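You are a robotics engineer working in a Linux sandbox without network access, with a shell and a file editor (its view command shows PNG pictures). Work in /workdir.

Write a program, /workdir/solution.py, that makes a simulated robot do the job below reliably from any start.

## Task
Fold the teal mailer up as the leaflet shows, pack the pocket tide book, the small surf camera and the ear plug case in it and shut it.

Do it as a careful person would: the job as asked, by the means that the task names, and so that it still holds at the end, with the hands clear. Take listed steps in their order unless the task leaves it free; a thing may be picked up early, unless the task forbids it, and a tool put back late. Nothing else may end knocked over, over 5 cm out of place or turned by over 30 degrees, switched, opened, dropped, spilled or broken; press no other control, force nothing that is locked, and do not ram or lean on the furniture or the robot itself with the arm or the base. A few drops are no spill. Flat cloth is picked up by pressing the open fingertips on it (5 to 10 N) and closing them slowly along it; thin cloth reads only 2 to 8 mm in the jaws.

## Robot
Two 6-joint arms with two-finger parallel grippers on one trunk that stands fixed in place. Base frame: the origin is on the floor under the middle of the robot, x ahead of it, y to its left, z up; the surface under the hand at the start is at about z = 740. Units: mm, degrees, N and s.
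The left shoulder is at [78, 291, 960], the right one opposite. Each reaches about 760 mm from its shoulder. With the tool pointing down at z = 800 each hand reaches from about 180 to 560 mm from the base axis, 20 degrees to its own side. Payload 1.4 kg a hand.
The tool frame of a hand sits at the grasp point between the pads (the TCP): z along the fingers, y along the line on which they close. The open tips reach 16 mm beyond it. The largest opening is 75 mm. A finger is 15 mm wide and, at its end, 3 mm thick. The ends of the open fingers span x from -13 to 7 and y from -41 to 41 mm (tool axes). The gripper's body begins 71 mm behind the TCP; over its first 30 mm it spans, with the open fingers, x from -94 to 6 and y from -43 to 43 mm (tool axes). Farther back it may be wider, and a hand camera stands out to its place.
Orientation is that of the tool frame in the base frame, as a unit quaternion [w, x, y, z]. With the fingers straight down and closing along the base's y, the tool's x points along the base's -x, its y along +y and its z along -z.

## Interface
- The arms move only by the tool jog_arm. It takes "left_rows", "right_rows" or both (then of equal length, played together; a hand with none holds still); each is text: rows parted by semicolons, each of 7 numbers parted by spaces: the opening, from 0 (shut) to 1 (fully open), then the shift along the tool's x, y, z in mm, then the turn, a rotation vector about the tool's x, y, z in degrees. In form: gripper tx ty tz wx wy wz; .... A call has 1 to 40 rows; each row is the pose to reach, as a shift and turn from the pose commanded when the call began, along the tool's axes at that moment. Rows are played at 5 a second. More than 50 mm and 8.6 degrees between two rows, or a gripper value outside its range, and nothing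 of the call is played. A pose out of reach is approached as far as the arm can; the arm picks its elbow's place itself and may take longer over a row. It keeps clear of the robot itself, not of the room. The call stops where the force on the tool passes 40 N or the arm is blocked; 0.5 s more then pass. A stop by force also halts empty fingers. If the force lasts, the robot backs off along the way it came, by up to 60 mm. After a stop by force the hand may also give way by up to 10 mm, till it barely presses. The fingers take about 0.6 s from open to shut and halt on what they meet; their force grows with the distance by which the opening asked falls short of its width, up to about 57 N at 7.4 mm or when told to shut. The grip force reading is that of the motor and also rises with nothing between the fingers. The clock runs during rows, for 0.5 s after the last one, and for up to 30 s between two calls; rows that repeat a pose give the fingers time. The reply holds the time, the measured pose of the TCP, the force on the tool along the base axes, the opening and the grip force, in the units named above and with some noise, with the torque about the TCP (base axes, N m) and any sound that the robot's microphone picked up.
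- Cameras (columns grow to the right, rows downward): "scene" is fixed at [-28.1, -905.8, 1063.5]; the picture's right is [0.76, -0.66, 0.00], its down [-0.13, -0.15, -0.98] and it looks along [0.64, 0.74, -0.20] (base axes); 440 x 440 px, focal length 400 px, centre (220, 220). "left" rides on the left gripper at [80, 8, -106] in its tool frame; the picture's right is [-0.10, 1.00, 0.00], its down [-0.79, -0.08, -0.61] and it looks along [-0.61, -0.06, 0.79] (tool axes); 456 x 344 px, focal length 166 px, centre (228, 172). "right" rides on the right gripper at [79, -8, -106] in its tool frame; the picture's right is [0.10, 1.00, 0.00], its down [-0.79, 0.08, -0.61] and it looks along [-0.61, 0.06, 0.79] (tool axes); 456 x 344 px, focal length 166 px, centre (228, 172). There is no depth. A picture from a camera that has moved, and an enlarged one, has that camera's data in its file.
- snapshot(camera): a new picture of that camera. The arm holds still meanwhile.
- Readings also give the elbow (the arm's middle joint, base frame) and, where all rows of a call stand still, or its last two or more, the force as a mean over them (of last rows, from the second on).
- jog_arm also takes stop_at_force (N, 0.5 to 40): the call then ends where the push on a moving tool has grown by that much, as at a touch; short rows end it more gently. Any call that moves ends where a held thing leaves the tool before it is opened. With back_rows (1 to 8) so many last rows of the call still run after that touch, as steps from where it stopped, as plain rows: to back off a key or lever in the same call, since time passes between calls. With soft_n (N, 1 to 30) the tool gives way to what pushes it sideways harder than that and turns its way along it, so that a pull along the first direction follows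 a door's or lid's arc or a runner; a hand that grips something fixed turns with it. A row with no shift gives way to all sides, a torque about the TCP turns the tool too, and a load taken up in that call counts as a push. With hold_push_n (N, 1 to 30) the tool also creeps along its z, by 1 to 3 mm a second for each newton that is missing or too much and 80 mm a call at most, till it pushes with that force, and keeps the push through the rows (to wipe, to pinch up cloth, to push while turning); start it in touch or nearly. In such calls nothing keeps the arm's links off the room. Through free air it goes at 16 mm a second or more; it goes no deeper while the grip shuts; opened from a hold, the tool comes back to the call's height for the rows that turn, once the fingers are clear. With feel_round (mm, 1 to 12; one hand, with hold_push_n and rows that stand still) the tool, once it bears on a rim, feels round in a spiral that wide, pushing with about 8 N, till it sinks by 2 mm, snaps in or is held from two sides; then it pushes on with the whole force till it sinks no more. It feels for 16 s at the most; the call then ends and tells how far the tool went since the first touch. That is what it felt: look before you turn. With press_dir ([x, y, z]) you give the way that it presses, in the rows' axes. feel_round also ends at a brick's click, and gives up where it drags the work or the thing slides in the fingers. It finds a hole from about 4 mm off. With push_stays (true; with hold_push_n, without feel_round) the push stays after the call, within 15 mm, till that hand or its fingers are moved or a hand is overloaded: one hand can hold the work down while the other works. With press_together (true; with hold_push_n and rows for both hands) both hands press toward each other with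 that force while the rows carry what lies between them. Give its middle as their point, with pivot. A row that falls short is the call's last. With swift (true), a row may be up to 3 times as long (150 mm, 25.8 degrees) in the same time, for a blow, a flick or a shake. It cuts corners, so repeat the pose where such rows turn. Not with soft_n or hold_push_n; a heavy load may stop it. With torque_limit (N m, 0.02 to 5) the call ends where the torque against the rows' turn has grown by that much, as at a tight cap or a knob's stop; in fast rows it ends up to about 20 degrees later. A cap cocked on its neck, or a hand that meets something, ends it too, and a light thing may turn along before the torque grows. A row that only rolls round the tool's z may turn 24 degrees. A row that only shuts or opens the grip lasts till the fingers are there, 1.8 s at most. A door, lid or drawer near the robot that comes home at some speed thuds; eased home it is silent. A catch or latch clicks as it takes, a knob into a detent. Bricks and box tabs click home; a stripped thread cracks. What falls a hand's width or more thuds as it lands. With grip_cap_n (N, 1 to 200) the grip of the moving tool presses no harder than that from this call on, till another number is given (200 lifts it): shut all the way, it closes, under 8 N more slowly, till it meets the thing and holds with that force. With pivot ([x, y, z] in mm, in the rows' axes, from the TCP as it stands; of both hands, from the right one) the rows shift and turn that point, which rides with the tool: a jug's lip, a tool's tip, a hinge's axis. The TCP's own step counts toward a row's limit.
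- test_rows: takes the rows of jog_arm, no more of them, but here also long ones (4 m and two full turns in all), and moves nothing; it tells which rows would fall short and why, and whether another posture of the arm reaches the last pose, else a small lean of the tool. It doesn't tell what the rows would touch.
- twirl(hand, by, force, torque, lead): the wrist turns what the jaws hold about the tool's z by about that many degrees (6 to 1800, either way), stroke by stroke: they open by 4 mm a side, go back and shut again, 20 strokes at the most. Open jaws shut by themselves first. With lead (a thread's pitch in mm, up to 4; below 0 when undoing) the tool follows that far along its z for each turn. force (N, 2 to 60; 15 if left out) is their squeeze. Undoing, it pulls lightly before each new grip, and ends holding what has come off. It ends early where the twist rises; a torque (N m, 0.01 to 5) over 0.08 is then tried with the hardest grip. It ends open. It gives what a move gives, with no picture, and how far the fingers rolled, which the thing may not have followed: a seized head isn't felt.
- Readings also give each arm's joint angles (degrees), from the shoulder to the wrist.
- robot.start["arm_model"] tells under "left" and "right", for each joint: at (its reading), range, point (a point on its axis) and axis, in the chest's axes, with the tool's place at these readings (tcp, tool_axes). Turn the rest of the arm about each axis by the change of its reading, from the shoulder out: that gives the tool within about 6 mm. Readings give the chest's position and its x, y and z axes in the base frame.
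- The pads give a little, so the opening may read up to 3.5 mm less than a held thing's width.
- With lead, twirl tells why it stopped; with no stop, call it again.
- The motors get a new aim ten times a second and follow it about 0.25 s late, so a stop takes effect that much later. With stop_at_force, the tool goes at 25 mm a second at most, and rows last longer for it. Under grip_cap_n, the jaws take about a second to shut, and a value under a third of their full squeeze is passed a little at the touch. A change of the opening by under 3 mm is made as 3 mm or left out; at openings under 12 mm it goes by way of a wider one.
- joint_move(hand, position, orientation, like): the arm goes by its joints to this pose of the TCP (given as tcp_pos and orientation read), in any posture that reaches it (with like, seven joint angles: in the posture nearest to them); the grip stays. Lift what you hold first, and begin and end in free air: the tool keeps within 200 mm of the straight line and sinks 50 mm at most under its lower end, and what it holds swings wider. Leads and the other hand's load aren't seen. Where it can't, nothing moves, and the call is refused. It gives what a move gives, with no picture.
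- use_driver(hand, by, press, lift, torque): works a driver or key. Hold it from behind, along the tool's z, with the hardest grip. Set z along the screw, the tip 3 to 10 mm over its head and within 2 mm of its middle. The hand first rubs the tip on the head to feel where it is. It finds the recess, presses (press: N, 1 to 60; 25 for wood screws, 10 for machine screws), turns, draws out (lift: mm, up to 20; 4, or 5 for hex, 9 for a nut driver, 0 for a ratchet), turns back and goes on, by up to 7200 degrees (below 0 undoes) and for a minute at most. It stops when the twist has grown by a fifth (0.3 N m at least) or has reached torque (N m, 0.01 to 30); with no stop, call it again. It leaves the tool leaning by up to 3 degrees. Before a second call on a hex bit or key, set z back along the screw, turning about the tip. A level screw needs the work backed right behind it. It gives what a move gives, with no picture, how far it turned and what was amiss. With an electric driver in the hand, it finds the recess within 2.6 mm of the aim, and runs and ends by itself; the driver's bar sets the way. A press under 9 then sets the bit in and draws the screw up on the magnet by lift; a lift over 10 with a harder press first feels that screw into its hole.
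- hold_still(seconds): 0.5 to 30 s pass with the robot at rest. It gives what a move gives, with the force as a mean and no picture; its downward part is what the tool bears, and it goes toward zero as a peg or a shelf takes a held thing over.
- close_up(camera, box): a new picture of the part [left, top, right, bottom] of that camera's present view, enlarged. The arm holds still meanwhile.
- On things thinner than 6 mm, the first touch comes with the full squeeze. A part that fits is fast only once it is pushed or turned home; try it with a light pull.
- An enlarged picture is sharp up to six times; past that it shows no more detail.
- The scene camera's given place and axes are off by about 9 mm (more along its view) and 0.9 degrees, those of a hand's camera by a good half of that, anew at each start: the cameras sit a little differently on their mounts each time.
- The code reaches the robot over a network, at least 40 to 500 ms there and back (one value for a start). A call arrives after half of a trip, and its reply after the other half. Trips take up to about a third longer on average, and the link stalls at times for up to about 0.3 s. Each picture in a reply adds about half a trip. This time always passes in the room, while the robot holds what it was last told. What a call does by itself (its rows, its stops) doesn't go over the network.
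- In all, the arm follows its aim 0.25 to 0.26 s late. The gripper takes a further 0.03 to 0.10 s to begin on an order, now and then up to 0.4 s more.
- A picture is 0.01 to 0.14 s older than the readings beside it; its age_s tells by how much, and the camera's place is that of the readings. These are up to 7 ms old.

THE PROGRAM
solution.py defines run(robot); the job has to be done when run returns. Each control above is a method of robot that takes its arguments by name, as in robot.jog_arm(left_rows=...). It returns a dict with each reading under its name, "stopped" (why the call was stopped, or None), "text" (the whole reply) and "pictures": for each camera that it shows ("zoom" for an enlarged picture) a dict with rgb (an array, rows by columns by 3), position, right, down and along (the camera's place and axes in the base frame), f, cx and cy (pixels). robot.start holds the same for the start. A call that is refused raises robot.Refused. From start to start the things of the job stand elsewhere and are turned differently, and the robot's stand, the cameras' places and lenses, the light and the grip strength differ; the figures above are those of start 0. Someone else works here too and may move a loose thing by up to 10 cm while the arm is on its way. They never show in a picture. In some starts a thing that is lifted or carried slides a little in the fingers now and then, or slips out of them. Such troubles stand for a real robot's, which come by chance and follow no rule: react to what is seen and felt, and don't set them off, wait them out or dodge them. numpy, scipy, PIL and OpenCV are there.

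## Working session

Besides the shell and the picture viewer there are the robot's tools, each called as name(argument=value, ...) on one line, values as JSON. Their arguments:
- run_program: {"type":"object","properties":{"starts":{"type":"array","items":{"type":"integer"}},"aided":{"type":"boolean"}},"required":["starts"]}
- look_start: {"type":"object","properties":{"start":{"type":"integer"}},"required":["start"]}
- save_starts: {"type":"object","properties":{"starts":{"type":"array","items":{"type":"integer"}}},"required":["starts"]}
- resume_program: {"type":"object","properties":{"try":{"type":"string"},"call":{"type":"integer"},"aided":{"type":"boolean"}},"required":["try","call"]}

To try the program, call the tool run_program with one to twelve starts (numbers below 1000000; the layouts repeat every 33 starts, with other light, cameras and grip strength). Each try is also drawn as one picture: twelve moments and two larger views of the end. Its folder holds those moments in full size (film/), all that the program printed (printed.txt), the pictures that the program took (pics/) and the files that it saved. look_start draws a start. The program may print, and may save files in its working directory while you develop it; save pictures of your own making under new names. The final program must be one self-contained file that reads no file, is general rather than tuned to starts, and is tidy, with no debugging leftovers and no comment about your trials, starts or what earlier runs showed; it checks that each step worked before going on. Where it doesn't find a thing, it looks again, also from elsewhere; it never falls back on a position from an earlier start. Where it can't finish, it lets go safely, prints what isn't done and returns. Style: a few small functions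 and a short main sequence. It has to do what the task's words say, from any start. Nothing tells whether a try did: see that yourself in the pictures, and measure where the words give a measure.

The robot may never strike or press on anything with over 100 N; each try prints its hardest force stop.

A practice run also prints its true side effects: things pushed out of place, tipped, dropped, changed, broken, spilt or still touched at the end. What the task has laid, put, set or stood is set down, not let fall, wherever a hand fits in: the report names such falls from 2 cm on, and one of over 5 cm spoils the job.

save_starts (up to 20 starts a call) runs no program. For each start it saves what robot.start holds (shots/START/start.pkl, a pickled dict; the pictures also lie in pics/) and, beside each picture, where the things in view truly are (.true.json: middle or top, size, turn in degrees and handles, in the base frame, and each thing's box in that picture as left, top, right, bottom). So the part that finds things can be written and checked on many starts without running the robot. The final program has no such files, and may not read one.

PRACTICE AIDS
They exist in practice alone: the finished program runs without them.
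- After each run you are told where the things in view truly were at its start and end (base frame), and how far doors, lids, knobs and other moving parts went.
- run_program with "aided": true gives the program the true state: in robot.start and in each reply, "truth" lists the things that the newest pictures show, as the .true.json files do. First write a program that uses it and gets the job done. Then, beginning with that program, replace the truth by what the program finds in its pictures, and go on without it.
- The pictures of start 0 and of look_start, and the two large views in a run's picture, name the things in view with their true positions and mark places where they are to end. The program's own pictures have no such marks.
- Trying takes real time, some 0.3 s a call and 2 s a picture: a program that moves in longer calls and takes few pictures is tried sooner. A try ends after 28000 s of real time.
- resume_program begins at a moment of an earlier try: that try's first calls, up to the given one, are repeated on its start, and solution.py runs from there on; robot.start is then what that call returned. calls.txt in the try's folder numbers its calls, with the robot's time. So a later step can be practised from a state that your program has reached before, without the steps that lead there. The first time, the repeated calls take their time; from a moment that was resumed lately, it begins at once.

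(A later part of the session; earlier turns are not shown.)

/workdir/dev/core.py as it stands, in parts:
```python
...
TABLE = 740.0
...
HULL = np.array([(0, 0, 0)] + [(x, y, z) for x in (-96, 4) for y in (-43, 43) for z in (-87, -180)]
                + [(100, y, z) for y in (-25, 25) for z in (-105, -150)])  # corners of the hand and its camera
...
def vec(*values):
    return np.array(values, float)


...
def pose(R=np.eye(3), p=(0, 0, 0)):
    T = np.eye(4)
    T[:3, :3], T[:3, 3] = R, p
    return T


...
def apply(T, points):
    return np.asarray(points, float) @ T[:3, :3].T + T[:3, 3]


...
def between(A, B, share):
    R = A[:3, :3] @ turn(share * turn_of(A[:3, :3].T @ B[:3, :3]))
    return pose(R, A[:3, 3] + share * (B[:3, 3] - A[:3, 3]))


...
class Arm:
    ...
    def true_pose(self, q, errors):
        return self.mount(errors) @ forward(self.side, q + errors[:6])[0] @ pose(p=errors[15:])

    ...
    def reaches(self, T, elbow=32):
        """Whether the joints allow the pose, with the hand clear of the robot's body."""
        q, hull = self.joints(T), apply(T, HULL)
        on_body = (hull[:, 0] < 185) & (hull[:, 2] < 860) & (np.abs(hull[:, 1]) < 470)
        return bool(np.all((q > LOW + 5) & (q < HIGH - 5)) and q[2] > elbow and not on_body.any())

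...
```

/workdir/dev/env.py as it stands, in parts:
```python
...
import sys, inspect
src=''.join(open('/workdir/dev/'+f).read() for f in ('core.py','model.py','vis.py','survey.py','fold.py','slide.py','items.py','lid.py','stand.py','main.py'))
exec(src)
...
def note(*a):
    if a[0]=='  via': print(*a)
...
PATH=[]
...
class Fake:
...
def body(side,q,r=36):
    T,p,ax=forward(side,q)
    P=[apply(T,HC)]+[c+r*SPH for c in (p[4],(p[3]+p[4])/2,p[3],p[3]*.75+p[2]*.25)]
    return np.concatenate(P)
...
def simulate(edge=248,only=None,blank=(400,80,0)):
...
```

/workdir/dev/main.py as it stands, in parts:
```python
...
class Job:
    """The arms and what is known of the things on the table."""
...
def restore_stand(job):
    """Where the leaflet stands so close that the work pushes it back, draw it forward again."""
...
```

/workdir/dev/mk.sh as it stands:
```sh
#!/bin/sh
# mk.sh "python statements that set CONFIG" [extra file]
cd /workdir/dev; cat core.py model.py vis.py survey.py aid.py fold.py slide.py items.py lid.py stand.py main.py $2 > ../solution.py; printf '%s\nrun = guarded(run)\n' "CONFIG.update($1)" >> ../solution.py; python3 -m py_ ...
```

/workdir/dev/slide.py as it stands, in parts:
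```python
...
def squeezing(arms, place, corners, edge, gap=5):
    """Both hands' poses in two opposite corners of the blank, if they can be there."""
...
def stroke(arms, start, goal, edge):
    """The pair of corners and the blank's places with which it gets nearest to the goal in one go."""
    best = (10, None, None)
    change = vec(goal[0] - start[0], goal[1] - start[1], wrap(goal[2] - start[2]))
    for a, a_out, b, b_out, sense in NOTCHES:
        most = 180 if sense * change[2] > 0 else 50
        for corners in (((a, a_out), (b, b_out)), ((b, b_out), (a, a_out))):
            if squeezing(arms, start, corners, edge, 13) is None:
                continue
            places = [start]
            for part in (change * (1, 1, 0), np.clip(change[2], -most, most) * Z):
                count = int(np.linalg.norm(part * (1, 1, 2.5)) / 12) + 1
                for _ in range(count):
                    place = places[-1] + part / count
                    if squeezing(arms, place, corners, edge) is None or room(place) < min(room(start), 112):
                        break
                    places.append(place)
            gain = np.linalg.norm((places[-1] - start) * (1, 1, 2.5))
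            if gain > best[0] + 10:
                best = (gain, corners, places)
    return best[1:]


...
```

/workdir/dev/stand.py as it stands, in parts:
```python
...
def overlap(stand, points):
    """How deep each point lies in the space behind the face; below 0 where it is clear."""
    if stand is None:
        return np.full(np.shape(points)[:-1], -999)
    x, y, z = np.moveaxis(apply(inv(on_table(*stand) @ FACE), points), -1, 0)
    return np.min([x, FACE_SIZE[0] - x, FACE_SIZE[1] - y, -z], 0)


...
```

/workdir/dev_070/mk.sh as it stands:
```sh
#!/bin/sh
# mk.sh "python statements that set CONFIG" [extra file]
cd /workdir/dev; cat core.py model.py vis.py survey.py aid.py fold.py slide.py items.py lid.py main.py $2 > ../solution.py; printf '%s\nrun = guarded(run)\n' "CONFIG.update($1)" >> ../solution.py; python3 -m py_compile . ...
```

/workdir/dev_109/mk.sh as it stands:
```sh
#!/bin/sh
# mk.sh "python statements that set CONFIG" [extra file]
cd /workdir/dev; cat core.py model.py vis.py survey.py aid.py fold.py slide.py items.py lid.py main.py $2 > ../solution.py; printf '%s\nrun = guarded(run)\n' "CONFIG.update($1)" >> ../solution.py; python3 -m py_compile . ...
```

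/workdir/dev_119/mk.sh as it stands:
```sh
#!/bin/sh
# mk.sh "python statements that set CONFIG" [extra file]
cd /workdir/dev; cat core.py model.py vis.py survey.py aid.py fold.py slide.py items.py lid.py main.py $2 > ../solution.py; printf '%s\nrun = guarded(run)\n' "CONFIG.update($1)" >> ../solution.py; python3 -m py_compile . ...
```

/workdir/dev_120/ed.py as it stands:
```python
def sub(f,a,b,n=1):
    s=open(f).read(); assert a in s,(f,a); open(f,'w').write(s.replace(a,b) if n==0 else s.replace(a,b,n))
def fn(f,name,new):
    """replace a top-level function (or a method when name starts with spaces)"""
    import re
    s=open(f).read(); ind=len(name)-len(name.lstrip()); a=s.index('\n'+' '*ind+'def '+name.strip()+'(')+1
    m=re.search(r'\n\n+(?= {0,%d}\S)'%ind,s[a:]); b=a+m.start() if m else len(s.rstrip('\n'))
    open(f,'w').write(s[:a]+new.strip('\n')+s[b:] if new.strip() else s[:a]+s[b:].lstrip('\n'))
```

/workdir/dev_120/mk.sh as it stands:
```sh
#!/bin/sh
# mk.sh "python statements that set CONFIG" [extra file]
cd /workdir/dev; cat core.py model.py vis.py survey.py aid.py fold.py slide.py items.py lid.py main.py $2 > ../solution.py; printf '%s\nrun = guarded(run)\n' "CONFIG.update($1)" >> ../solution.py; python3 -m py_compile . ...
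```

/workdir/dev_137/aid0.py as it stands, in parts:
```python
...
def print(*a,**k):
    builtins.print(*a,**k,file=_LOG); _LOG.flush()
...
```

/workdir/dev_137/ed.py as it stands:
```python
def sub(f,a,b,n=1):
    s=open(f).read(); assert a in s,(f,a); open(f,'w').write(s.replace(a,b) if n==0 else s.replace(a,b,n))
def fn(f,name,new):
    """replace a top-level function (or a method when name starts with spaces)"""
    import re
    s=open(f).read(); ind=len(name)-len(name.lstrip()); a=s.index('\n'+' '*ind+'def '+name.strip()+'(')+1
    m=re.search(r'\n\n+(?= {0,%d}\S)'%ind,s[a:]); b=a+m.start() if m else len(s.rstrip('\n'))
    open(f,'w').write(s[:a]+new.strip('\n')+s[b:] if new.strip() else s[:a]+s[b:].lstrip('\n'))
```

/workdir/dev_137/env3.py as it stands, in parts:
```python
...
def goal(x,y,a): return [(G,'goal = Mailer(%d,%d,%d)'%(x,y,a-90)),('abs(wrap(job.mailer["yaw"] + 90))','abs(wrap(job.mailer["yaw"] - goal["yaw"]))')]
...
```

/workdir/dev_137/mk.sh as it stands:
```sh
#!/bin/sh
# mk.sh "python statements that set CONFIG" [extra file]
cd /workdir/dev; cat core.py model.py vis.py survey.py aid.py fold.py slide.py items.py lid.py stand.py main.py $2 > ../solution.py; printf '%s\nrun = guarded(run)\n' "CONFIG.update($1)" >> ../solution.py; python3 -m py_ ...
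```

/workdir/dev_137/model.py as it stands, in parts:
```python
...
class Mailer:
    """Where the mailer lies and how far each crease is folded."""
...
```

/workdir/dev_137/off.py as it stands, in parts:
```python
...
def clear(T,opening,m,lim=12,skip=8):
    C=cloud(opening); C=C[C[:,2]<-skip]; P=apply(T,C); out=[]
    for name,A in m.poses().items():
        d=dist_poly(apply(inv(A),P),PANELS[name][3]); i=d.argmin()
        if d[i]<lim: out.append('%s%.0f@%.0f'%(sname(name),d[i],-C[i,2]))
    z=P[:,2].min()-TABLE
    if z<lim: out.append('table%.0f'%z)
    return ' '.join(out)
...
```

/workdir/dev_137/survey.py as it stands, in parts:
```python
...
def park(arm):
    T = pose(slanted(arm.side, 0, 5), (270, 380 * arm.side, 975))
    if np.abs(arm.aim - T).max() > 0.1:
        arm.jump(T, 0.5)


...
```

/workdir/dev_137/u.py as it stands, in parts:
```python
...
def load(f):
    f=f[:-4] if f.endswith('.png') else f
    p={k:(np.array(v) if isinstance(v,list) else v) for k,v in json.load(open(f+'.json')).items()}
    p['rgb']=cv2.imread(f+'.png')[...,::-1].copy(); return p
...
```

```bash
cd /workdir/dev; python3 - <<'EOF'
from ed import *
sub('slide.py','''            if squeezing(arms, start, corners, edge, 13) is None:''','''            if any(squeezing(arms, start, corners, edge, gap) is None for gap in (13, 5)):''')
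EOF
OMP_NUM_THREADS=1 python3 env2.py 1 6 9 25 26 31 12
```

```text
L1 212 [542. -97.  14.] True
    [ 441.  213. -176.]->[ 390.  150. -126.] blank -33 
    [ 390.  150. -126.]->[405. 135. -76.] blank -999 
    [405. 135. -76.]->[405. 135.  -0.] blank -999 
    [405. 135.  -0.]->[400.  80.   0.] blank -999 
  via right [ 322. -135.  917.] [ 270. -380.  975.]
  via right [ 319. -135.  911.] [509. 111. 786.]
  via right [426. -66. 864.] [ 270. -380.  975.]
L6 180 [ 436. -109.   17.] True
    [314.  41. -75.]->[360. 180.   0.] blank -4 
    [360. 180.   0.]->[400.  80.   0.] blank -999 
L9 192 [ 498. -219.    1.] True
    [397. -67. -76.]->[390. 150.   0.] blank -0 
    [390. 150.   0.]->[400.  80.   0.] blank -999 
  via right [ 353. -210.  911.] [575. -41. 786.]
L25 200 [ 474. -177.  -17.] True
    [481.  94. 100.]->[405. 135.   5.] blank -999 
    [405. 135.   5.]->[400.  80.   0.] blank -999 R touch JUMP -9 R park JUMP -11
  via right [ 342. -185.  917.] [ 270. -380.  975.]
L26 184 [ 468. -178.    9.] True
    [423. 150. -14.]->[400.  80.   0.] blank -999 R touch JUMP 17
  via right [ 489. -170.  854.] [ 632. -117.  786.]
L31 176 [ 468. -241.   14.] True
    [480. -54.   2.]->[400.  80.   0.] blank -999 
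L12 184 [ 493. -210.    6.] True
    [282.  -6. -72.]->[405. 135.   0.] blank -179 
    [405. 135.   0.]->[400.  80.   0.] blank -999 
```

```bash
cd /workdir/dev; python3 - <<'EOF'
from ed import *
fn('stand.py','way_round','''
def way_round(arm, goal):
    """The poses by which a hand goes to the goal, so that it does not sweep the stand on its way."""
    def swept(*poses):
        joints = [arm.joints(T) for T in poses]
        way = [q for a, b in zip(joints, joints[1:]) for q in np.linspace(np.nan_to_num(a), b, 12)]
        return max(overlap(arm.stand, apply(arm.true_pose(q, arm.errors), HULL)).max() for q in way)

    enough = max(swept(arm.at, arm.at), swept(goal, goal), -25) + 10
    if swept(arm.at, goal) < enough:
        return [goal]
    vias = [pose(p=(-back, 0, 30)) @ between(arm.at, goal, share) for back in (70, 130, 190) for share in (0.5, 0.8, 0.2, 1, 0)]
    ways = [[via, goal] for via in vias if via[0, 3] > 250 and arm.reaches(via)]
    way = min(ways + [[goal]], key=lambda way: max(swept(arm.at, *way), enough))
    note("  via", arm.name, way[0][:3, 3], goal[:3, 3], round(swept(arm.at, goal)), round(swept(arm.at, *way)), round(enough))
    return way
''')
EOF
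OMP_NUM_THREADS=1 python3 env2.py 6 25 26 31
cat > env5.py <<'EOF'
from env import *
import env,pickle
lay=pickle.load(open('/workdir/dev/lay.pkl','rb'))
_J=Job.__init__
for L in (6,26,25,31,12,1):
    def init(s,r): _J(s,r); s.arms[1].stand=lay[L]['stand']
    Job.__init__=init; print(L); simulate()
EOF
OMP_NUM_THREADS=1 python3 env5.py
```

```text
  via right [ 322. -135.  917.] [ 270. -380.  975.] 6 -61 -15
  via right [ 319. -135.  911.] [509. 111. 786.] 13 -62 -15
  via right [426. -66. 864.] [ 270. -380.  975.] 27 -17 -15
L6 180 [ 436. -109.   17.] True
    [314.  41. -75.]->[360. 180.   0.] blank -4 
    [360. 180.   0.]->[400.  80.   0.] blank -999 
  via right [ 353. -210.  911.] [575. -41. 786.] -14 -56 -15
L25 200 [ 474. -177.  -17.] True
    [481.  94. 100.]->[405. 135.   5.] blank -999 
    [405. 135.   5.]->[400.  80.   0.] blank -999 R touch JUMP -9 R park JUMP -11
  via right [ 342. -185.  917.] [ 270. -380.  975.] -5 -59 -15
L26 184 [ 468. -178.    9.] True
    [423. 150. -14.]->[400.  80.   0.] blank -999 R touch JUMP 17
  via right [ 489. -170.  854.] [ 632. -117.  786.] 25 -21 -15
L31 176 [ 468. -241.   14.] True
    [480. -54.   2.]->[400.  80.   0.] blank -999 
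6
  via right [ 265. -162.  920.] [400.  55. 804.] 6 -11 -3
  via right [303. -33. 880.] [ 270. -380.  975.] -2 -22 -12
  via right [310. -57. 906.] [407.  24. 851.] 6 -9 -5
26
25
  via right [ 280. -246.  910.] [ 430. -113.  784.] -13 -20 -15
  via right [ 288. -221.  979.] [ 270. -380.  975.] 6 -39 -15
31
  via right [ 280. -235.  922.] [430. -90. 810.] -14 -23 -15
12
  via right [ 394. -138.  944.] [512. -78. 899.] -5 -9 -8
1
```

```bash
cd /workdir/dev; cat > env6.py <<'EOF'
from env import *
import env,time
env.note=lambda *a: print(*a)
for home,now in [((436,-109,17),(585,-110,-1)),((436,-109,17),(582,-80,-1)),((468,-178,9),(557,-170,-3)),((468,-241,14),(527,-235,6)),((474,-177,-17),(530,-185,-25)),((493,-210,6),(540,-205,-1))]:
    rob=Fake(); job=Job(rob); job.mailer=Mailer(432,104,-90); job.stand=vec(*home); env.fit_stand=lambda *a: vec(*now); PATH.clear()
    for a in job.arms: park(a)
    t=time.time()
    try: restore_stand(job)
    except Trouble as e: print(e)
    d={}
    for st,w,s,q in PATH:
        P=body(s,q); P=P[3:]; k=('L ' if s>0 else 'R ')+w; 
        if 'pull' in w:
            box=P[(P[:,0]>370)&(P[:,0]<495)&(P[:,1]>5)&(P[:,1]<200)]
            e=d.setdefault(k,[-999,999,999]); e[0]=max(e[0],round(overlap(vec(*(now if len(d)<5 else home)),P).max())); e[1]=min(e[1],round(box[:,2].min()-TABLE) if len(box) else 999); e[2]=min(e[2],round(q[2]))
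    print('  %.1fs'%(time.time()-t),d)
EOF
OMP_NUM_THREADS=1 python3 env6.py
```

```text
  off [-149.    1.    0.] [-88.  36.   0.] -18.0
  hook left 35 140 -15 145 [-149.    1.    0.]
  0.2s {'L pull_stand:1412<restore_stand': [-442, 999, 107], 'L pull_stand:1413<restore_stand JUMP': [-100, 133, 89], 'L pull_stand:1413<restore_stand': [-86, 152, 88], 'L pull_stand:1414<restore_stand': [-20, 130, 39], 'L pull_stand:1415<restore_stand': [42, 118, 46], 'L pull_stand:1416<restore_stand': [-5, 107, 100], 'L park:655<pull_stand JUMP': [-71, 121, 107], 'L park:655<pull_stand': [-449, 999, 107]}
  off [-146.  -29.    0.] [-85.   6.   0.] -18.0
  hook left 15 230 -15 -35 [-146.  -29.    0.]
  0.1s {'L pull_stand:1412<restore_stand': [-412, 999, 107], 'L pull_stand:1413<restore_stand JUMP': [-92, 197, 84], 'L pull_stand:1413<restore_stand': [-95, 181, 83], 'L pull_stand:1414<restore_stand': [-24, 137, 37], 'L pull_stand:1415<restore_stand': [38, 134, 44], 'L pull_stand:1416<restore_stand': [-17, 128, 94], 'L park:655<pull_stand JUMP': [-67, 174, 107], 'L park:655<pull_stand': [-449, 999, 107]}
  off [-89.  -8.   0.] [-46.  12.   0.] -12.0
  hook left 35 110 -15 145 [-89.  -8.   0.]
  0.3s {'L pull_stand:1412<restore_stand': [-490, 999, 107], 'L pull_stand:1413<restore_stand JUMP': [-100, 118, 89], 'L pull_stand:1413<restore_stand': [-86, 161, 88], 'L pull_stand:1414<restore_stand': [-21, 113, 39], 'L pull_stand:1415<restore_stand': [0, 123, 45], 'L pull_stand:1416<restore_stand': [-16, 113, 77], 'L park:655<pull_stand JUMP': [-77, 113, 107], 'L park:655<pull_stand': [-526, 999, 107]}
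  off [-59.  -6.   0.] [-32.  11.   0.] -8.0
  hook right 25 110 0 180 [-59.  -6.   0.]
  0.2s {'R pull_stand:1412<restore_stand': [-318, 999, 107], 'R pull_stand:1413<restore_stand JUMP': [-94, 999, 66], 'R pull_stand:1413<restore_stand': [-93, 999, 64], 'R pull_stand:1414<restore_stand': [-11, 999, 53], 'R pull_stand:1415<restore_stand': [4, 999, 75], 'R pull_stand:1416<restore_stand': [-4, 999, 73], 'R park:655<pull_stand JUMP': [-85, 999, 80], 'R park:655<pull_stand': [-276, 999, 107]}
  off [-56.   8.   0.] [-24.   9.   0.] -8.0
  hook left 50 140 -15 215 [-56.   8.   0.]
  0.4s {'L pull_stand:1412<restore_stand': [-490, 999, 107], 'L pull_stand:1413<restore_stand JUMP': [-124, 108, 87], 'L pull_stand:1413<restore_stand': [-99, 221, 86], 'L pull_stand:1414<restore_stand': [-32, 165, 42], 'L pull_stand:1415<restore_stand': [0, 189, 47], 'L pull_stand:1416<restore_stand': [-32, 171, 70], 'L park:655<pull_stand JUMP': [-100, 106, 102], 'L park:655<pull_stand': [-443, 999, 107]}
  off [-47.  -5.   0.] [-22.   6.   0.] -7.0
  hook left 30 140 -15 180 [-47.  -5.   0.]
  0.2s {'L pull_stand:1412<restore_stand': [-523, 999, 107], 'L pull_stand:1413<restore_stand JUMP': [-92, 117, 85], 'L pull_stand:1413<restore_stand': [-103, 190, 84], 'L pull_stand:1414<restore_stand': [-21, 139, 32], 'L pull_stand:1415<restore_stand': [-9, 168, 38], 'L pull_stand:1416<restore_stand': [-14, 150, 58], 'L park:655<pull_stand JUMP': [-88, 111, 96], 'L park:655<pull_stand': [-558, 999, 107]}
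```

```bash
cd /workdir; dev/mk.sh ''
```

```text
(no output)
```

run_program(starts=[402,422,427,421], aided=true)

```text
start 402: the program ran to its end; ended at 1602 s after 939 calls; force stops 2, the hardest at 40 N; side effects: none; picture: runs/139_start402/film.png
truly, at the start (base frame, mm): teal mailer middle [321.0, 35.0, 741.0], turned -76.0 degrees; pocket tide book middle [402.0, 311.0, 748.0], turned -6.0 degrees; teal mailer inside top [325.0, 36.0, 743.0], turned -76.0 degrees; small surf camera middle [285.0, -328.0, 752.0], turned -20.0 degrees; ear plug case middle [293.0, 347.0, 749.0], turned 110.0 degrees; teal mailer left inner wall middle [276.0, 221.0, 741.0], turned to 0.0 degrees (shut 90.0, open 0.0); teal mailer left wall top middle [284.0, 188.0, 741.0], turned to 0.0 degrees (shut 90.0, open 0.0); teal mailer front wall middle [238.0, 15.0, 741.0], turned to 0.0 degrees (shut 90.0, open 0.0); teal mailer right front ear middle [265.0, -93.0, 741.0], turned to -0.0 degrees (shut 90.0, open 0.0); teal mailer left back ear middle [377.0, 163.0, 741.0], turned to 0.0 degrees (shut 90.0, open 0.0); teal mailer left outer wall middle [292.0, 154.0, 741.0], turned to -0.0 degrees (shut 90.0, open 0.0); teal mailer right outer wall middle [350.0, -84.0, 741.0], turned to -0.0 degrees (shut 90.0, open 0.0); teal mailer right wall top middle [358.0, -118.0, 741.0], turned to 0.0 degrees (shut 90.0, open 0.0); teal mailer left lid wing middle [462.0, 174.0, 741.0], turned to 0.0 degrees (shut 90.0, open 0.0); teal mailer left front ear middle [213.0, 123.0, 741.0], turned to -0.0 degrees (shut 90.0, open 0.0); teal mailer right inner wall middle [366.0, -152.0, 741.0], turned to 0.0 degrees (shut 90.0, open 0.0)
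truly, at the end (base frame, mm): teal mailer middle [462.0, 96.0, 741.0], turned -92.0 degrees; teal mailer inside top [466.0, 96.0, 743.0], turned -92.0 degrees; small surf camera middle [437.0, 120.0, 755.0], turned -91.0 degrees; teal mailer left wall top middle [464.0, 184.0, 805.0], turned to 87.2 degrees (shut 90.0, open 0.0); teal mailer left front ear middle [433.0, 184.0, 772.0], turned to 89.5 degrees (shut 90.0, open 0.0); teal mailer left outer wall middle [464.0, 187.0, 773.0], turned to 89.6 degrees (shut 90.0, open 0.0); teal mailer left inner wall middle [464.0, 180.0, 774.0], turned to 92.2 degrees (shut 90.0, open 0.0); teal mailer left back ear middle [494.0, 183.0, 771.0], turned to 89.5 degrees (shut 90.0, open 0.0); teal mailer front wall middle [407.0, 97.0, 773.0], turned to 89.3 degrees (shut 90.0, open 0.0); leaflet middle [597.0, -325.0, 873.0], turned -75.0 degrees; teal mailer tuck flap middle [410.0, 97.0, 772.0], turned to 88.3 degrees (shut 90.0, open 0.0); teal mailer lid middle [462.0, 96.0, 802.0], turned to 91.3 degrees (shut 90.0, open 0.0); teal mailer back wall middle [515.0, 94.0, 773.0], turned to 91.1 degrees (shut 90.0, open 0.0); teal mailer right wall top middle [459.0, 8.0, 805.0], turned to 85.9 degrees (shut 90.0, open 0.0); teal mailer right front ear middle [429.0, 9.0, 772.0], turned to 89.6 degrees (shut 90.0, open 0.0); teal mailer right lid wing middle [461.0, 18.0, 779.0], turned to 94.6 degrees (shut 90.0, open 0.0)
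truly, parts that move: teal mailer left inner wall turns from 90 (shut) to 0 (open) degrees: 0 at the start, -0.1 to 112.5 on the way, 92.2 at the end; teal mailer left wall top turns from 90 (shut) to 0 (open) degrees: 0 at the start, -0.3 to 99.1 on the way, 87.2 at the end; teal mailer front wall turns from 90 (shut) to 0 (open) degrees: 0 at the start, 0 to 140.6 on the way, 89.3 at the end; teal mailer right front ear turns from 90 (shut) to 0 (open) degrees: -0 at the start, -8.5 to 151.9 on the way, 89.6 at the end; teal mailer left back ear turns from 90 (shut) to 0 (open) degrees: 0 at the start, -56.6 to 167.5 on the way, 89.5 at the end; teal mailer left outer wall turns from 90 (shut) to 0 (open) degrees: -0 at the start, -0 to 90.5 on the way, 89.6 at the end; teal mailer right outer wall turns from 90 (shut) to 0 (open) degrees: -0 at the start, -0 to 90.5 on the way, 89.6 at the end; teal mailer right wall top turns from 90 (shut) to 0 (open) degrees: 0 at the start, 0 to 98 on the way, 85.9 at the end
The mailer is folded, packed and shut.

start 422: the program ran to its end; ended at 1346 s after 811 calls; force stops 0; side effects: none; picture: runs/139_start422/film.png
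truly, at the start (base frame, mm): teal mailer middle [424.0, 158.0, 741.0], turned -13.0 degrees; pocket tide book middle [355.0, 539.0, 748.0], turned -66.0 degrees; teal mailer inside top [425.0, 162.0, 743.0], turned -13.0 degrees; small surf camera middle [410.0, -32.0, 752.0], turned -55.0 degrees; ear plug case middle [310.0, 417.0, 749.0], turned 170.0 degrees; teal mailer left front ear middle [297.0, 101.0, 741.0], turned to -0.0 degrees (shut 90.0, open 0.0); teal mailer front wall middle [405.0, 75.0, 741.0], turned to 0.0 degrees (shut 90.0, open 0.0); teal mailer left lid wing middle [362.0, 346.0, 741.0], turned to 0.0 degrees (shut 90.0, open 0.0); teal mailer left outer wall middle [305.0, 186.0, 741.0], turned to -0.0 degrees (shut 90.0, open 0.0); teal mailer left wall top middle [271.0, 193.0, 741.0], turned to 0.0 degrees (shut 90.0, open 0.0); teal mailer left inner wall middle [237.0, 201.0, 741.0], turned to 0.0 degrees (shut 90.0, open 0.0); teal mailer left back ear middle [335.0, 265.0, 741.0], turned to 0.0 degrees (shut 90.0, open 0.0); teal mailer lid middle [462.0, 323.0, 741.0], turned to -0.0 degrees (shut 90.0, open 0.0); teal mailer tuck flap middle [480.0, 402.0, 741.0], turned to -0.0 degrees (shut 90.0, open 0.0); teal mailer right front ear middle [514.0, 51.0, 741.0], turned to -0.0 degrees (shut 90.0, open 0.0); teal mailer back wall middle [443.0, 242.0, 741.0], turned to -0.0 degrees (shut 90.0, open 0.0)
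truly, at the end (base frame, mm): teal mailer middle [455.0, 116.0, 741.0], turned -91.0 degrees; teal mailer inside top [459.0, 116.0, 743.0], turned -91.0 degrees; small surf camera middle [437.0, 141.0, 755.0], turned -91.0 degrees; teal mailer left wall top middle [458.0, 204.0, 805.0], turned to 86.3 degrees (shut 90.0, open 0.0); teal mailer left front ear middle [427.0, 204.0, 772.0], turned to 89.5 degrees (shut 90.0, open 0.0); teal mailer left outer wall middle [458.0, 207.0, 773.0], turned to 89.6 degrees (shut 90.0, open 0.0); teal mailer left inner wall middle [458.0, 200.0, 774.0], turned to 93.1 degrees (shut 90.0, open 0.0); teal mailer left back ear middle [487.0, 203.0, 771.0], turned to 89.5 degrees (shut 90.0, open 0.0); leaflet middle [607.0, -371.0, 873.0], turned -81.0 degrees; teal mailer front wall middle [401.0, 117.0, 773.0], turned to 89.3 degrees (shut 90.0, open 0.0); teal mailer tuck flap middle [404.0, 117.0, 772.0], turned to 88.4 degrees (shut 90.0, open 0.0); teal mailer lid middle [456.0, 116.0, 802.0], turned to 91.2 degrees (shut 90.0, open 0.0); teal mailer back wall middle [509.0, 115.0, 773.0], turned to 91.1 degrees (shut 90.0, open 0.0); teal mailer right wall top middle [453.0, 28.0, 805.0], turned to 84.9 degrees (shut 90.0, open 0.0); teal mailer right front ear middle [423.0, 29.0, 772.0], turned to 89.5 degrees (shut 90.0, open 0.0); teal mailer right lid wing middle [455.0, 40.0, 779.0], turned to 98.5 degrees (shut 90.0, open 0.0)
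truly, parts that move: teal mailer left front ear turns from 90 (shut) to 0 (open) degrees: -0 at the start, -11.2 to 156.6 on the way, 89.5 at the end; teal mailer front wall turns from 90 (shut) to 0 (open) degrees: 0 at the start, 0 to 141.8 on the way, 89.3 at the end; teal mailer left lid wing turns from 90 (shut) to 0 (open) degrees: 0 at the start, -0.3 to 161.3 on the way, 94.8 at the end; teal mailer left outer wall turns from 90 (shut) to 0 (open) degrees: -0 at the start, -0 to 90.4 on the way, 89.6 at the end; teal mailer left wall top turns from 90 (shut) to 0 (open) degrees: 0 at the start, -0.1 to 99.1 on the way, 86.3 at the end; teal mailer left inner wall turns from 90 (shut) to 0 (open) degrees: 0 at the start, -0.1 to 109.3 on the way, 93.1 at the end; teal mailer left back ear turns from 90 (shut) to 0 (open) degrees: 0 at the start, -42.5 to 161.3 on the way, 89.5 at the end; teal mailer lid turns from 90 (shut) to 0 (open) degrees: -0 at the start, -8.1 to 91.4 on the way, 91.2 at the end
The mailer is folded, packed and shut.

start 427: the program ran to its end; ended at 1634 s after 939 calls; force stops 0; side effects: none; picture: runs/139_start427/film.png
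truly, at the start (base frame, mm): teal mailer middle [493.0, -45.0, 741.0], turned 3.0 degrees; pocket tide book middle [390.0, 302.0, 748.0], turned -81.0 degrees; teal mailer inside top [493.0, -41.0, 743.0], turned 3.0 degrees; small surf camera middle [265.0, -260.0, 752.0], turned 109.0 degrees; ear plug case middle [297.0, 187.0, 749.0], turned -124.0 degrees; teal mailer left front ear middle [387.0, -135.0, 741.0], turned to -0.0 degrees (shut 90.0, open 0.0); teal mailer left inner wall middle [302.0, -55.0, 741.0], turned to 0.0 degrees (shut 90.0, open 0.0); teal mailer left wall top middle [336.0, -53.0, 741.0], turned to 0.0 degrees (shut 90.0, open 0.0); teal mailer left outer wall middle [371.0, -51.0, 741.0], turned to -0.0 degrees (shut 90.0, open 0.0); teal mailer left lid wing middle [382.0, 119.0, 741.0], turned to 0.0 degrees (shut 90.0, open 0.0); teal mailer left back ear middle [378.0, 33.0, 741.0], turned to 0.0 degrees (shut 90.0, open 0.0); teal mailer front wall middle [498.0, -130.0, 741.0], turned to 0.0 degrees (shut 90.0, open 0.0); teal mailer tuck flap middle [480.0, 205.0, 741.0], turned to -0.0 degrees (shut 90.0, open 0.0); teal mailer lid middle [484.0, 124.0, 741.0], turned to -0.0 degrees (shut 90.0, open 0.0); teal mailer back wall middle [489.0, 41.0, 741.0], turned to -0.0 degrees (shut 90.0, open 0.0); teal mailer right front ear middle [609.0, -123.0, 741.0], turned to -0.0 degrees (shut 90.0, open 0.0)
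truly, at the end (base frame, mm): teal mailer middle [455.0, 109.0, 741.0], turned -94.0 degrees; teal mailer inside top [459.0, 109.0, 743.0], turned -94.0 degrees; small surf camera middle [433.0, 133.0, 755.0], turned -94.0 degrees; teal mailer left wall top middle [461.0, 197.0, 805.0], turned to 89.0 degrees (shut 90.0, open 0.0); teal mailer left front ear middle [430.0, 199.0, 772.0], turned to 89.5 degrees (shut 90.0, open 0.0); teal mailer left outer wall middle [461.0, 200.0, 773.0], turned to 89.6 degrees (shut 90.0, open 0.0); teal mailer left inner wall middle [460.0, 193.0, 774.0], turned to 90.4 degrees (shut 90.0, open 0.0); teal mailer left lid wing middle [461.0, 187.0, 779.0], turned to 95.3 degrees (shut 90.0, open 0.0); teal mailer left back ear middle [490.0, 195.0, 771.0], turned to 89.5 degrees (shut 90.0, open 0.0); teal mailer front wall middle [400.0, 113.0, 773.0], turned to 89.3 degrees (shut 90.0, open 0.0); teal mailer tuck flap middle [403.0, 113.0, 772.0], turned to 88.2 degrees (shut 90.0, open 0.0); teal mailer lid middle [455.0, 109.0, 802.0], turned to 91.4 degrees (shut 90.0, open 0.0); leaflet middle [633.0, -402.0, 873.0], turned -77.0 degrees; teal mailer back wall middle [508.0, 106.0, 773.0], turned to 91.1 degrees (shut 90.0, open 0.0); teal mailer right wall top middle [449.0, 22.0, 805.0], turned to 86.6 degrees (shut 90.0, open 0.0); teal mailer right front ear middle [418.0, 24.0, 772.0], turned to 89.5 degrees (shut 90.0, open 0.0)
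truly, parts that move: teal mailer left front ear turns from 90 (shut) to 0 (open) degrees: -0 at the start, -10.5 to 153.1 on the way, 89.5 at the end; teal mailer left inner wall turns from 90 (shut) to 0 (open) degrees: 0 at the start, 0 to 106.4 on the way, 90.4 at the end; teal mailer left wall top turns from 90 (shut) to 0 (open) degrees: 0 at the start, 0 to 98.7 on the way, 89 at the end; teal mailer left outer wall turns from 90 (shut) to 0 (open) degrees: -0 at the start, -0 to 90.4 on the way, 89.6 at the end; teal mailer left lid wing turns from 90 (shut) to 0 (open) degrees: 0 at the start, -0.5 to 162 on the way, 95.3 at the end; teal mailer left back ear turns from 90 (shut) to 0 (open) degrees: 0 at the start, -33 to 152.8 on the way, 89.5 at the end; teal mailer front wall turns from 90 (shut) to 0 (open) degrees: 0 at the start, 0 to 141.5 on the way, 89.3 at the end; teal mailer tuck flap turns from 90 (shut) to 0 (open) degrees: -0 at the start, -1.3 to 131.4 on the way, 88.2 at the end
The mailer is folded, packed and shut.

start 421: the program ran to its end; ended at 1608 s after 935 calls; force stops 0; side effects: none; picture: runs/139_start421/film.png
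truly, at the start (base frame, mm): teal mailer middle [475.0, 101.0, 741.0], turned 102.0 degrees; pocket tide book middle [485.0, 395.0, 748.0], turned -110.0 degrees; teal mailer inside top [471.0, 100.0, 743.0], turned 102.0 degrees; small surf camera middle [286.0, -301.0, 752.0], turned 168.0 degrees; ear plug case middle [242.0, 368.0, 749.0], turned -18.0 degrees; teal mailer left lid wing middle [329.0, -34.0, 741.0], turned to 0.0 degrees (shut 90.0, open 0.0); teal mailer tuck flap middle [230.0, 50.0, 741.0], turned to -0.0 degrees (shut 90.0, open 0.0); teal mailer lid middle [308.0, 67.0, 741.0], turned to -0.0 degrees (shut 90.0, open 0.0); teal mailer left back ear middle [414.0, -25.0, 741.0], turned to 0.0 degrees (shut 90.0, open 0.0); teal mailer back wall middle [391.0, 83.0, 741.0], turned to -0.0 degrees (shut 90.0, open 0.0); teal mailer right lid wing middle [288.0, 167.0, 741.0], turned to 0.0 degrees (shut 90.0, open 0.0); teal mailer right back ear middle [370.0, 193.0, 741.0], turned to 0.0 degrees (shut 90.0, open 0.0); teal mailer right inner wall middle [436.0, 288.0, 741.0], turned to 0.0 degrees (shut 90.0, open 0.0); teal mailer right wall top middle [443.0, 255.0, 741.0], turned to 0.0 degrees (shut 90.0, open 0.0); teal mailer left outer wall middle [499.0, -20.0, 741.0], turned to -0.0 degrees (shut 90.0, open 0.0); teal mailer right outer wall middle [450.0, 221.0, 741.0], turned to -0.0 degrees (shut 90.0, open 0.0)
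truly, at the end (base frame, mm): teal mailer middle [442.0, 115.0, 741.0], turned -87.0 degrees; teal mailer inside top [446.0, 115.0, 743.0], turned -87.0 degrees; small surf camera middle [419.0, 139.0, 755.0], turned 92.0 degrees; leaflet middle [508.0, -422.0, 873.0], turned -107.0 degrees; teal mailer left wall top middle [438.0, 203.0, 804.0], turned to 91.5 degrees (shut 90.0, open 0.0); teal mailer left front ear middle [408.0, 201.0, 772.0], turned to 89.5 degrees (shut 90.0, open 0.0); teal mailer left outer wall middle [438.0, 206.0, 773.0], turned to 89.6 degrees (shut 90.0, open 0.0); teal mailer left inner wall middle [438.0, 199.0, 773.0], turned to 87.8 degrees (shut 90.0, open 0.0); teal mailer left back ear middle [468.0, 204.0, 771.0], turned to 89.5 degrees (shut 90.0, open 0.0); teal mailer front wall middle [388.0, 113.0, 773.0], turned to 89.2 degrees (shut 90.0, open 0.0); teal mailer tuck flap middle [391.0, 113.0, 772.0], turned to 88.2 degrees (shut 90.0, open 0.0); teal mailer lid middle [443.0, 115.0, 802.0], turned to 91.4 degrees (shut 90.0, open 0.0); teal mailer back wall middle [496.0, 118.0, 773.0], turned to 91.2 degrees (shut 90.0, open 0.0); teal mailer right wall top middle [446.0, 28.0, 805.0], turned to 88.3 degrees (shut 90.0, open 0.0); teal mailer right front ear middle [416.0, 26.0, 772.0], turned to 89.5 degrees (shut 90.0, open 0.0); teal mailer right lid wing middle [447.0, 35.0, 779.0], turned to 89.1 degrees (shut 90.0, open 0.0)
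truly, parts that move: teal mailer left lid wing turns from 90 (shut) to 0 (open) degrees: 0 at the start, 0 to 159.4 on the way, 93.7 at the end; teal mailer tuck flap turns from 90 (shut) to 0 (open) degrees: -0 at the start, -1.4 to 137.5 on the way, 88.2 at the end; teal mailer lid turns from 90 (shut) to 0 (open) degrees: -0 at the start, -9.9 to 91.4 on the way, 91.4 at the end; teal mailer left back ear turns from 90 (shut) to 0 (open) degrees: 0 at the start, -49.6 to 159.5 on the way, 89.5 at the end; teal mailer back wall turns from 90 (shut) to 0 (open) degrees: -0 at the start, -0.1 to 152.4 on the way, 91.2 at the end; teal mailer right lid wing turns from 90 (shut) to 0 (open) degrees: 0 at the start, -0.7 to 148.7 on the way, 89.1 at the end; teal mailer right back ear turns from 90 (shut) to 0 (open) degrees: 0 at the start, -49.6 to 155.5 on the way, 89.5 at the end; teal mailer right inner wall turns from 90 (shut) to 0 (open) degrees: 0 at the start, 0 to 111.7 on the way, 91 at the end
The mailer is folded, packed and shut.
```

```bash
cd /workdir; for d in runs/139_*; do echo "== $d"; grep -h "stand\|  via\|  off\|  hook\|TROUBLE\|AGAIN\|^stroke" $d/log.txt | cut -c1-150; done; OMP_NUM_THREADS=1 python3 dev/leaf.py 139
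```

```text
== runs/139_start402
  stand [ 435.  -106.    17.2] 0.54
stroke [315.9  41.3 -74.6] [360. 180.  -0.]
TROUBLE bring_blank stopped in row 6 (left hand): the force on the tool passed its limit at 40 N (the readings are from after the stop); the commanded
AGAIN placing the blank
stroke [372.7 179.4 -48.5] [405. 135.  -0.]
  via right [ 277.2 -180.4  910.3] [419.8  22.1 786.5] -3 -51 -15
  via right [ 341.2 -157.6  908.7] [ 270. -380.  975.] 38 -26 -15
stroke [423.   97.2 -17.1] [400.  80.   0.]
  via right [475.1 -12.6 816.5] [545.1 -12.6 786.5] 35 -10 -1
  via right [362.6 -68.9 849.5] [ 270. -380.  975.] 36 -29 -15
TROUBLE loosen_front stopped (right hand): the force on the tool passed its limit at 40 N (the readings are from after the stop); the commanded pose i
AGAIN loosening the front wall
  via right [313.5 -35.6 868. ] [410.9  51.2 804. ] 11 -16 -6
  via right [312.3 -35.8 876.7] [ 270. -380.  975.] 12 -18 -11
  via right [328.  -56.6 905.8] [429.1  25.  851. ] 22 3 4
  via right [ 280.  -160.6  954.9] [ 270. -380.  975.] 1 -22 -15
  stand [589.  -79.   -2.6] 0.59
  off [-154.  -27.    0.] [-86.1  11.2   0. ] -19.799999999999997
  hook left 40 170 -15 145 [-154.  -27.    0.]
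AGAIN putting the leaflet back
  stand [ 449. -137.   16.] 0.57
  off [-14.  31.   0.] [-10.3  34.    0. ] -1.1999999999999993
  hook left 10 140 0 145 [-14.  31.   0.]
AGAIN putting the leaflet back
  stand [ 447.  -131.    15.8] 0.55
  off [-12.  25.   0.] [-7.7 28.4  0. ] -1.3999999999999986
== runs/139_start421
  stand [ 476.  -177.   -17.4] 0.34
stroke [483.6  93.5 100.3] [405.  135.    4.8]
  via right [ 355.8 -211.4  910.6] [578.1 -40.8 786.5] -15 -58 -15
stroke [375.1  88.6  19.9] [400.  80.  -0.]
AGAIN folding the left ears
  via right [ 281.5 -249.1  909.4] [ 430.  -115.8  784.1] -14 -21 -15
  via right [ 293.7 -217.4  977. ] [ 270. -380.  975.] 10 -32 -15
AGAIN folding the lid's right wing
  stand [ 542. -176.  -25.] 0.39
  off [-66.  -1.   0.] [-36.   -0.6   0. ] -7.599999999999998
  hook left 50 140 -15 215 [-66.  -1.   0.]
AGAIN putting the leaflet back
  stand [ 481.  -203.   -18.2] 0.39
  off [-5. 26.  0.] [-1.8 26.2  0. ] -0.8000000000000007
== runs/139_start422
  stand [ 465.  -183.     9.2] 0.57
stroke [427.  148.8 -13.8] [400.  80.   0.]
  via right [ 342.5 -167.7  910.5] [555.2  46.2 786.5] -9 -74 -15
  via right [ 340.8 -184.7  909.5] [ 270. -380.  975.] 2 -62 -15
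  via right [ 269.  -181.2  919.5] [408.8  17.8 804. ] -15 -31 -15
  stand [ 557.  -159.    -3.4] 0.74
  off [-92. -24.   0.] [-46.9  -3.    0. ] -12.6
  hook left 35 110 -15 145 [-92. -24.   0.]
AGAIN putting the leaflet back
  stand [ 471.  -193.     7.4] 0.68
  off [-6. 10.  0.] [ 0.1 13.6  0. ] -1.799999999999999
== runs/139_start427
  stand [ 465.  -241.    14.4] 0.47
stroke [483.4 -53.    2.5] [400.  80.   0.]
  via right [ 491.9 -168.3  854.1] [ 635.3 -115.4  786.5] 21 -20 -15
stroke [439.7  43.1  -0.4] [400.  80.   0.]
  via right [ 358.3 -204.   910.3] [588.2 -27.  786.5] -6 -60 -15
stroke [434.   56.9   0.6] [400.  80.   0.]
  via right [ 356.3 -195.7  910.4] [583.7 -10.5 786.5] -12 -66 -15
stroke [431.1  62.2   0.1] [400.  80.   0.]
  via right [ 354.6 -193.7  910.3] [580.3  -6.5 786.5] -13 -67 -15
  via right [ 275.2 -192.1  919.6] [421.9  -2.9 804. ] -15 -34 -15
  via right [ 341.1 -163.8  872.9] [ 446.7 -109.4  810. ] 6 -10 -6
TROUBLE raise_front stopped in row 4 (right hand): the arm was blocked; the commanded pose is now the measured one
AGAIN raising the front wall
  via right [ 324.2 -234.7  966.6] [514.9 -86.4 898.8] 15 1 2
  stand [ 510.  -210.     7.6] 0.65
  off [-45. -31.   0.] [-22.5 -16.4   0. ] -6.8
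  hook left 10 140 0 180 [-45. -31.   0.]
AGAIN putting the leaflet back
  stand [ 480.  -238.    12.6] 0.56
  off [-15.  -3.   0.] [-9.2  1.1  0. ] -1.8000000000000007
[ 575.78877707 -178.21127973  742.        ] [ 516.15544446 -594.52628127  742.        ] [ 722.26745699 -199.19301666 1003.54746689] 420.56428148561184 300.50509877774914 60.50044237828067 [np.float64(619.2114507285286), np.float64(-396.859648962985), np.float64(-98.15164871625569)]
139_start402 L 6 start [ 566. -266.  -74.] (0.93) corner [436. -85.]  moved  33.7 mm  -0.7 deg (0.92)
139_start421 L25 start [ 874. -600.  -84.] (0.42) corner [ 778. -398.]  moved   3.7 mm  -1.2 deg (0.43)
139_start422 L26 start [ 609. -355.  -79.] (0.95) corner [ 498. -161.]  moved  14.3 mm  -0.3 deg (0.95)
139_start427 L31 start [ 678. -351.  -68.] (0.67) corner [ 531. -183.]  moved   7.7 mm  -1.8 deg (0.66)
```

```bash
cd /workdir; awk '/^stroke/{on=1} /OK raising the back wall/{on=0} on' runs/139_start402/log.txt | cut -c1-190 | grep -v "^.t[0-9]* [lr]\[.*w[0-9]*$" | head -70
```

```text
stroke [315.9  41.3 -74.6] [360. 180.  -0.]
  touch left -3.0 5.1
  touch right -3.0 4.9
.t197 l[352.7 325.1 746.8] e[133.7  84.1   5.3] F[6. 1. 3.] w0 r[392.9  16.9 747.9] e[-108.1 -102.1    6.4] F[-8. -7.  5.] w0 M(389 160 -62 t0) Lbe2
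.t198 l[320.2 323.5 747.2] e[0. 0. 0.] F[-4.  1.  4.] w0 r[390.3   9.1 751.1] e[0. 0. 0.] F[-1. -1.  0.] w0 M(374 157 -54 t0) |stopped in row 6 (left hand): the force on the tool passed its 
TROUBLE bring_blank stopped in row 6 (left hand): the force on the tool passed its limit at 40 N (the readings are from after the stop); the commanded pose is now the measured one
AGAIN placing the blank
.t210 r[404.   22.6 749.6] e[ 6.7  6.7 -0.3] F[-3. -4.  0.] w0 M(377 163 -52 t0)
.t212 r[411.8  30.6 749.4] e[ 7.7  8.  -0.2] F[ 2.  1. -1.] w0 M(381 169 -51 t0)
 see (371 179 -49) err(2 2 0)
 see (371 179 -49) err(1 1 0)
stroke [372.7 179.4 -48.5] [405. 135.  -0.]
.t258 l[323.5 335.9 748.5] e[-2.1 -0.8  7. ] F[ 0.  1. 11.] w0 Lbe-0
  touch left -3.0 8.5
  via right [ 277.2 -180.4  910.3] [419.8  22.1 786.5] -3 -51 -15
  touch right -3.0 7.3
.t275 l[301.8 207.2 746.1] e[37.8 11.2  4.1] F[6. 6. 9.] w0 r[544.8  90.5 755.2] e[-1.2 16.5 11.3] F[ 2.  2. -0.] w0 M(433 94 -21 t0)
.t277 l[258.7 206.6 786.6] e[2.7 2.6 0.1] F[ 1.  0. -2.] w0 r[552.4  64.7 782.3] e[-1.6 -1.3 -4.2] F[-1. -1. -1.] w0 M(430 88 -19 t0)
  via right [ 341.2 -157.6  908.7] [ 270. -380.  975.] 38 -26 -15
 see (421 98 -18) err(2 -1 0)
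stroke [423.   97.2 -17.1] [400.  80.   0.]
  touch left -3.0 4.7
  via right [475.1 -12.6 816.5] [545.1 -12.6 786.5] 35 -10 -1
  touch right -3.0 7.0
.t315 l[277.1 154.5 746.7] e[18.1 13.5  5.2] F[3. 7. 8.] w0 r[541.6  30.8 753.4] e[ 0.6 11.8  8.4] F[-5. -3.  3.] w0 M(425 67 -9 t0)
.t317 l[253.6 151.1 785.7] e[ 2.6  2.1 -0.8] F[ 0.  0. -2.] w0 r[548.2   8.9 780.6] e[-0.8 -2.1 -5.9] F[ 0.  2. -2.] w0 M(421 65 -7 t0)
  via right [362.6 -68.9 849.5] [ 270. -380.  975.] 36 -29 -15
 see (413 75 -6) err(2 0 0)
OK placing the blank t334
.stage 5 334.2
.t338 r[448.7 -53.  824. ] e[ 40.8 -56.1  20. ] F[ 1. -1. -2.] w0 M(422 69 -6 t0)
TROUBLE loosen_front stopped (right hand): the force on the tool passed its limit at 40 N (the readings are from after the stop); the commanded pose is now the measured one
AGAIN loosening the front wall
 see (414 79 -5) err(-0 -0 1) fr0/1
  touch right -15.0 4.3
.t383 l[427.4 353.  785.9] e[-3.1  1.6  1.7] F[-4. -1. -0.] w0 H[-3. -2. 18.]
.t384 l[428.5 353.  754.3] e[-2.   1.6  0.1] F[1. 0. 2.] w30 H[-3. -1. 16.]
.t386 l[429.4 353.1 751.8] e[-1.1  1.7  7.7] F[ 3.  1. 12.] w30 H[-3. -1. 18.]
  touch left -5.0 8.0
.t388 l[428.4 342.7 753.8] e[-1.6  0.3  5.9] F[ 2. 10.  4.] w31 H[-3. -2. 18.]
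.t392 l[423.6 319.6 767.4] e[-10.9 -26.8  10. ] F[-0.  2.  0.] w30 H[-3. -2. 18.] M(422 69 -6 t2) fr2 ba4 li3
.t395 l[432.5 330.7 766.8] e[ 0.8 -1.2  0.9] F[-2. -3.  1.] w30 H[-3. -2. 18.]
.t401 l[ 421.4  188.6 1014.1] e[ 0.3 -1.   1.7] F[ 3.  3. -1.] w30 H[-1. -2. 18.] M(421 54 -6 t44) fr44 ba11 li9 tu2 Ro2 Lo2
.t404 l[ 421.5  188.5 1014.1] e[ 0.4 -1.1  1.7] F[ 2.  2. -1.] w30 H[-2. -2. 18.]
.t407 l[427.5 301.1 878.7] e[-1.1  0.8 -1.5] F[-4. -2.  0.] w30 H[-1. -2. 17.] M(422 66 -6 t21) fr21 ba2 li3
.t412 l[434.1 375.2 776.2] e[ 0.5  1.9 -1.8] F[-2. -1.  0.] w30 M(422 68 -6 t0) ba-0 li0
 see (414 78 -5) err(-1 -1 1) fr21/21
OK loosening the front wall t429
.stage 6 428.8
  via right [313.5 -35.6 868. ] [410.9  51.2 804. ] 11 -16 -6
.t440 r[413.5  51.  746.6] e[ 2.6 -0.2  2.6] F[-5. -4. 19.] w0 M(422 71 -5 t0) fr16 Ro0 Lo0
  touch right -15.0 4.8
.t443 l[427.9 350.8 787.2] e[-1.2  1.7  3.1] F[-4. -0.  1.] w30 H[-3. -4. 18.]
.t444 l[427.  350.2 754.2] e[-2.1  1.1  0.1] F[2. 0. 1.] w30 H[-2. -4. 19.]
.t446 l[427.5 350.4 751.6] e[-1.5  1.3  7.4] F[ 0.  0. 11.] w30 H[-3. -4. 19.]
  touch left -5.0 7.7
.t448 l[427.3 343.4 753.7] e[-1.1  3.2  6.1] F[ 4. 10.  4.] w31 H[-3. -4. 20.]
.t452 l[431.7 342.7 760.9] e[-1.3 -1.5  3.8] F[-0.  8.  2.] w30 H[-4. -4. 20.] li2
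.t455 l[430.6 328.6 766. ] e[ 0.4 -0.9  0.3] F[-4. -2.  0.] w30 H[-3. -3. 19.] ba4
.t460 l[422.5 250.9 908.4] e[-1.6 -1.1 -1.6] F[ 5.  3. -1.] w30 H[-2. -3. 19.] ba41 li12 tu4
.t463 l[431.5 366.9 803.3] e[-0.2  2.4 -1.6] F[ 0. -0.  0.] w30 H[-3. -3. 18.] ba15 li1 tu1
.t465 l[427.5 326.4 774.3] e[-1.6 -0.2 -1.8] F[ 5.  4. -1.] w0 H[-3. -3. 18.]
.t474 l[411.4  85.9 776.4] e[-1.4  5.9 21.5] F[-2.  9. 17.] w0 H[-2. -3. 18.] ba147 Rbe-27 Lbe-27
.t475 l[411.5  84.8 775. ] e[-1.3  4.9 20.1] F[-0.  8. 12.] w0 H[-2. -3. 18.] ba150 li-3 Rbe-37 Lbe-37
.t485 l[411.5  82.7 770.8] e[-1.4  2.7 15.9] F[-0.  6. 11.] w0 H[-3. -4. 18.] ba154 li-10 Rbe-57 Lbe-57
.t489 l[423.4 236.8 847.5] e[0.3 0.9 0.1] F[-3. -1. -1.] w0 H[-1. -3. 19.] ba92 li-0 Rbe-30
.t491 r[410.4  50.2 814.6] e[-0.5 -1.   0.6] F[ 4.  2. -2.] w0 M(420 70 -5 t0)
  via right [312.3 -35.8 876.7] [ 270. -380.  975.] 12 -18 -11
.t496 r[313.4 -31.6 876.1] e[ 1.   4.2 -0.6] F[ 2.  1. -1.] w0 Lbe-30
 see (412 80 -4) err(1 -1 0) ba92/91
```

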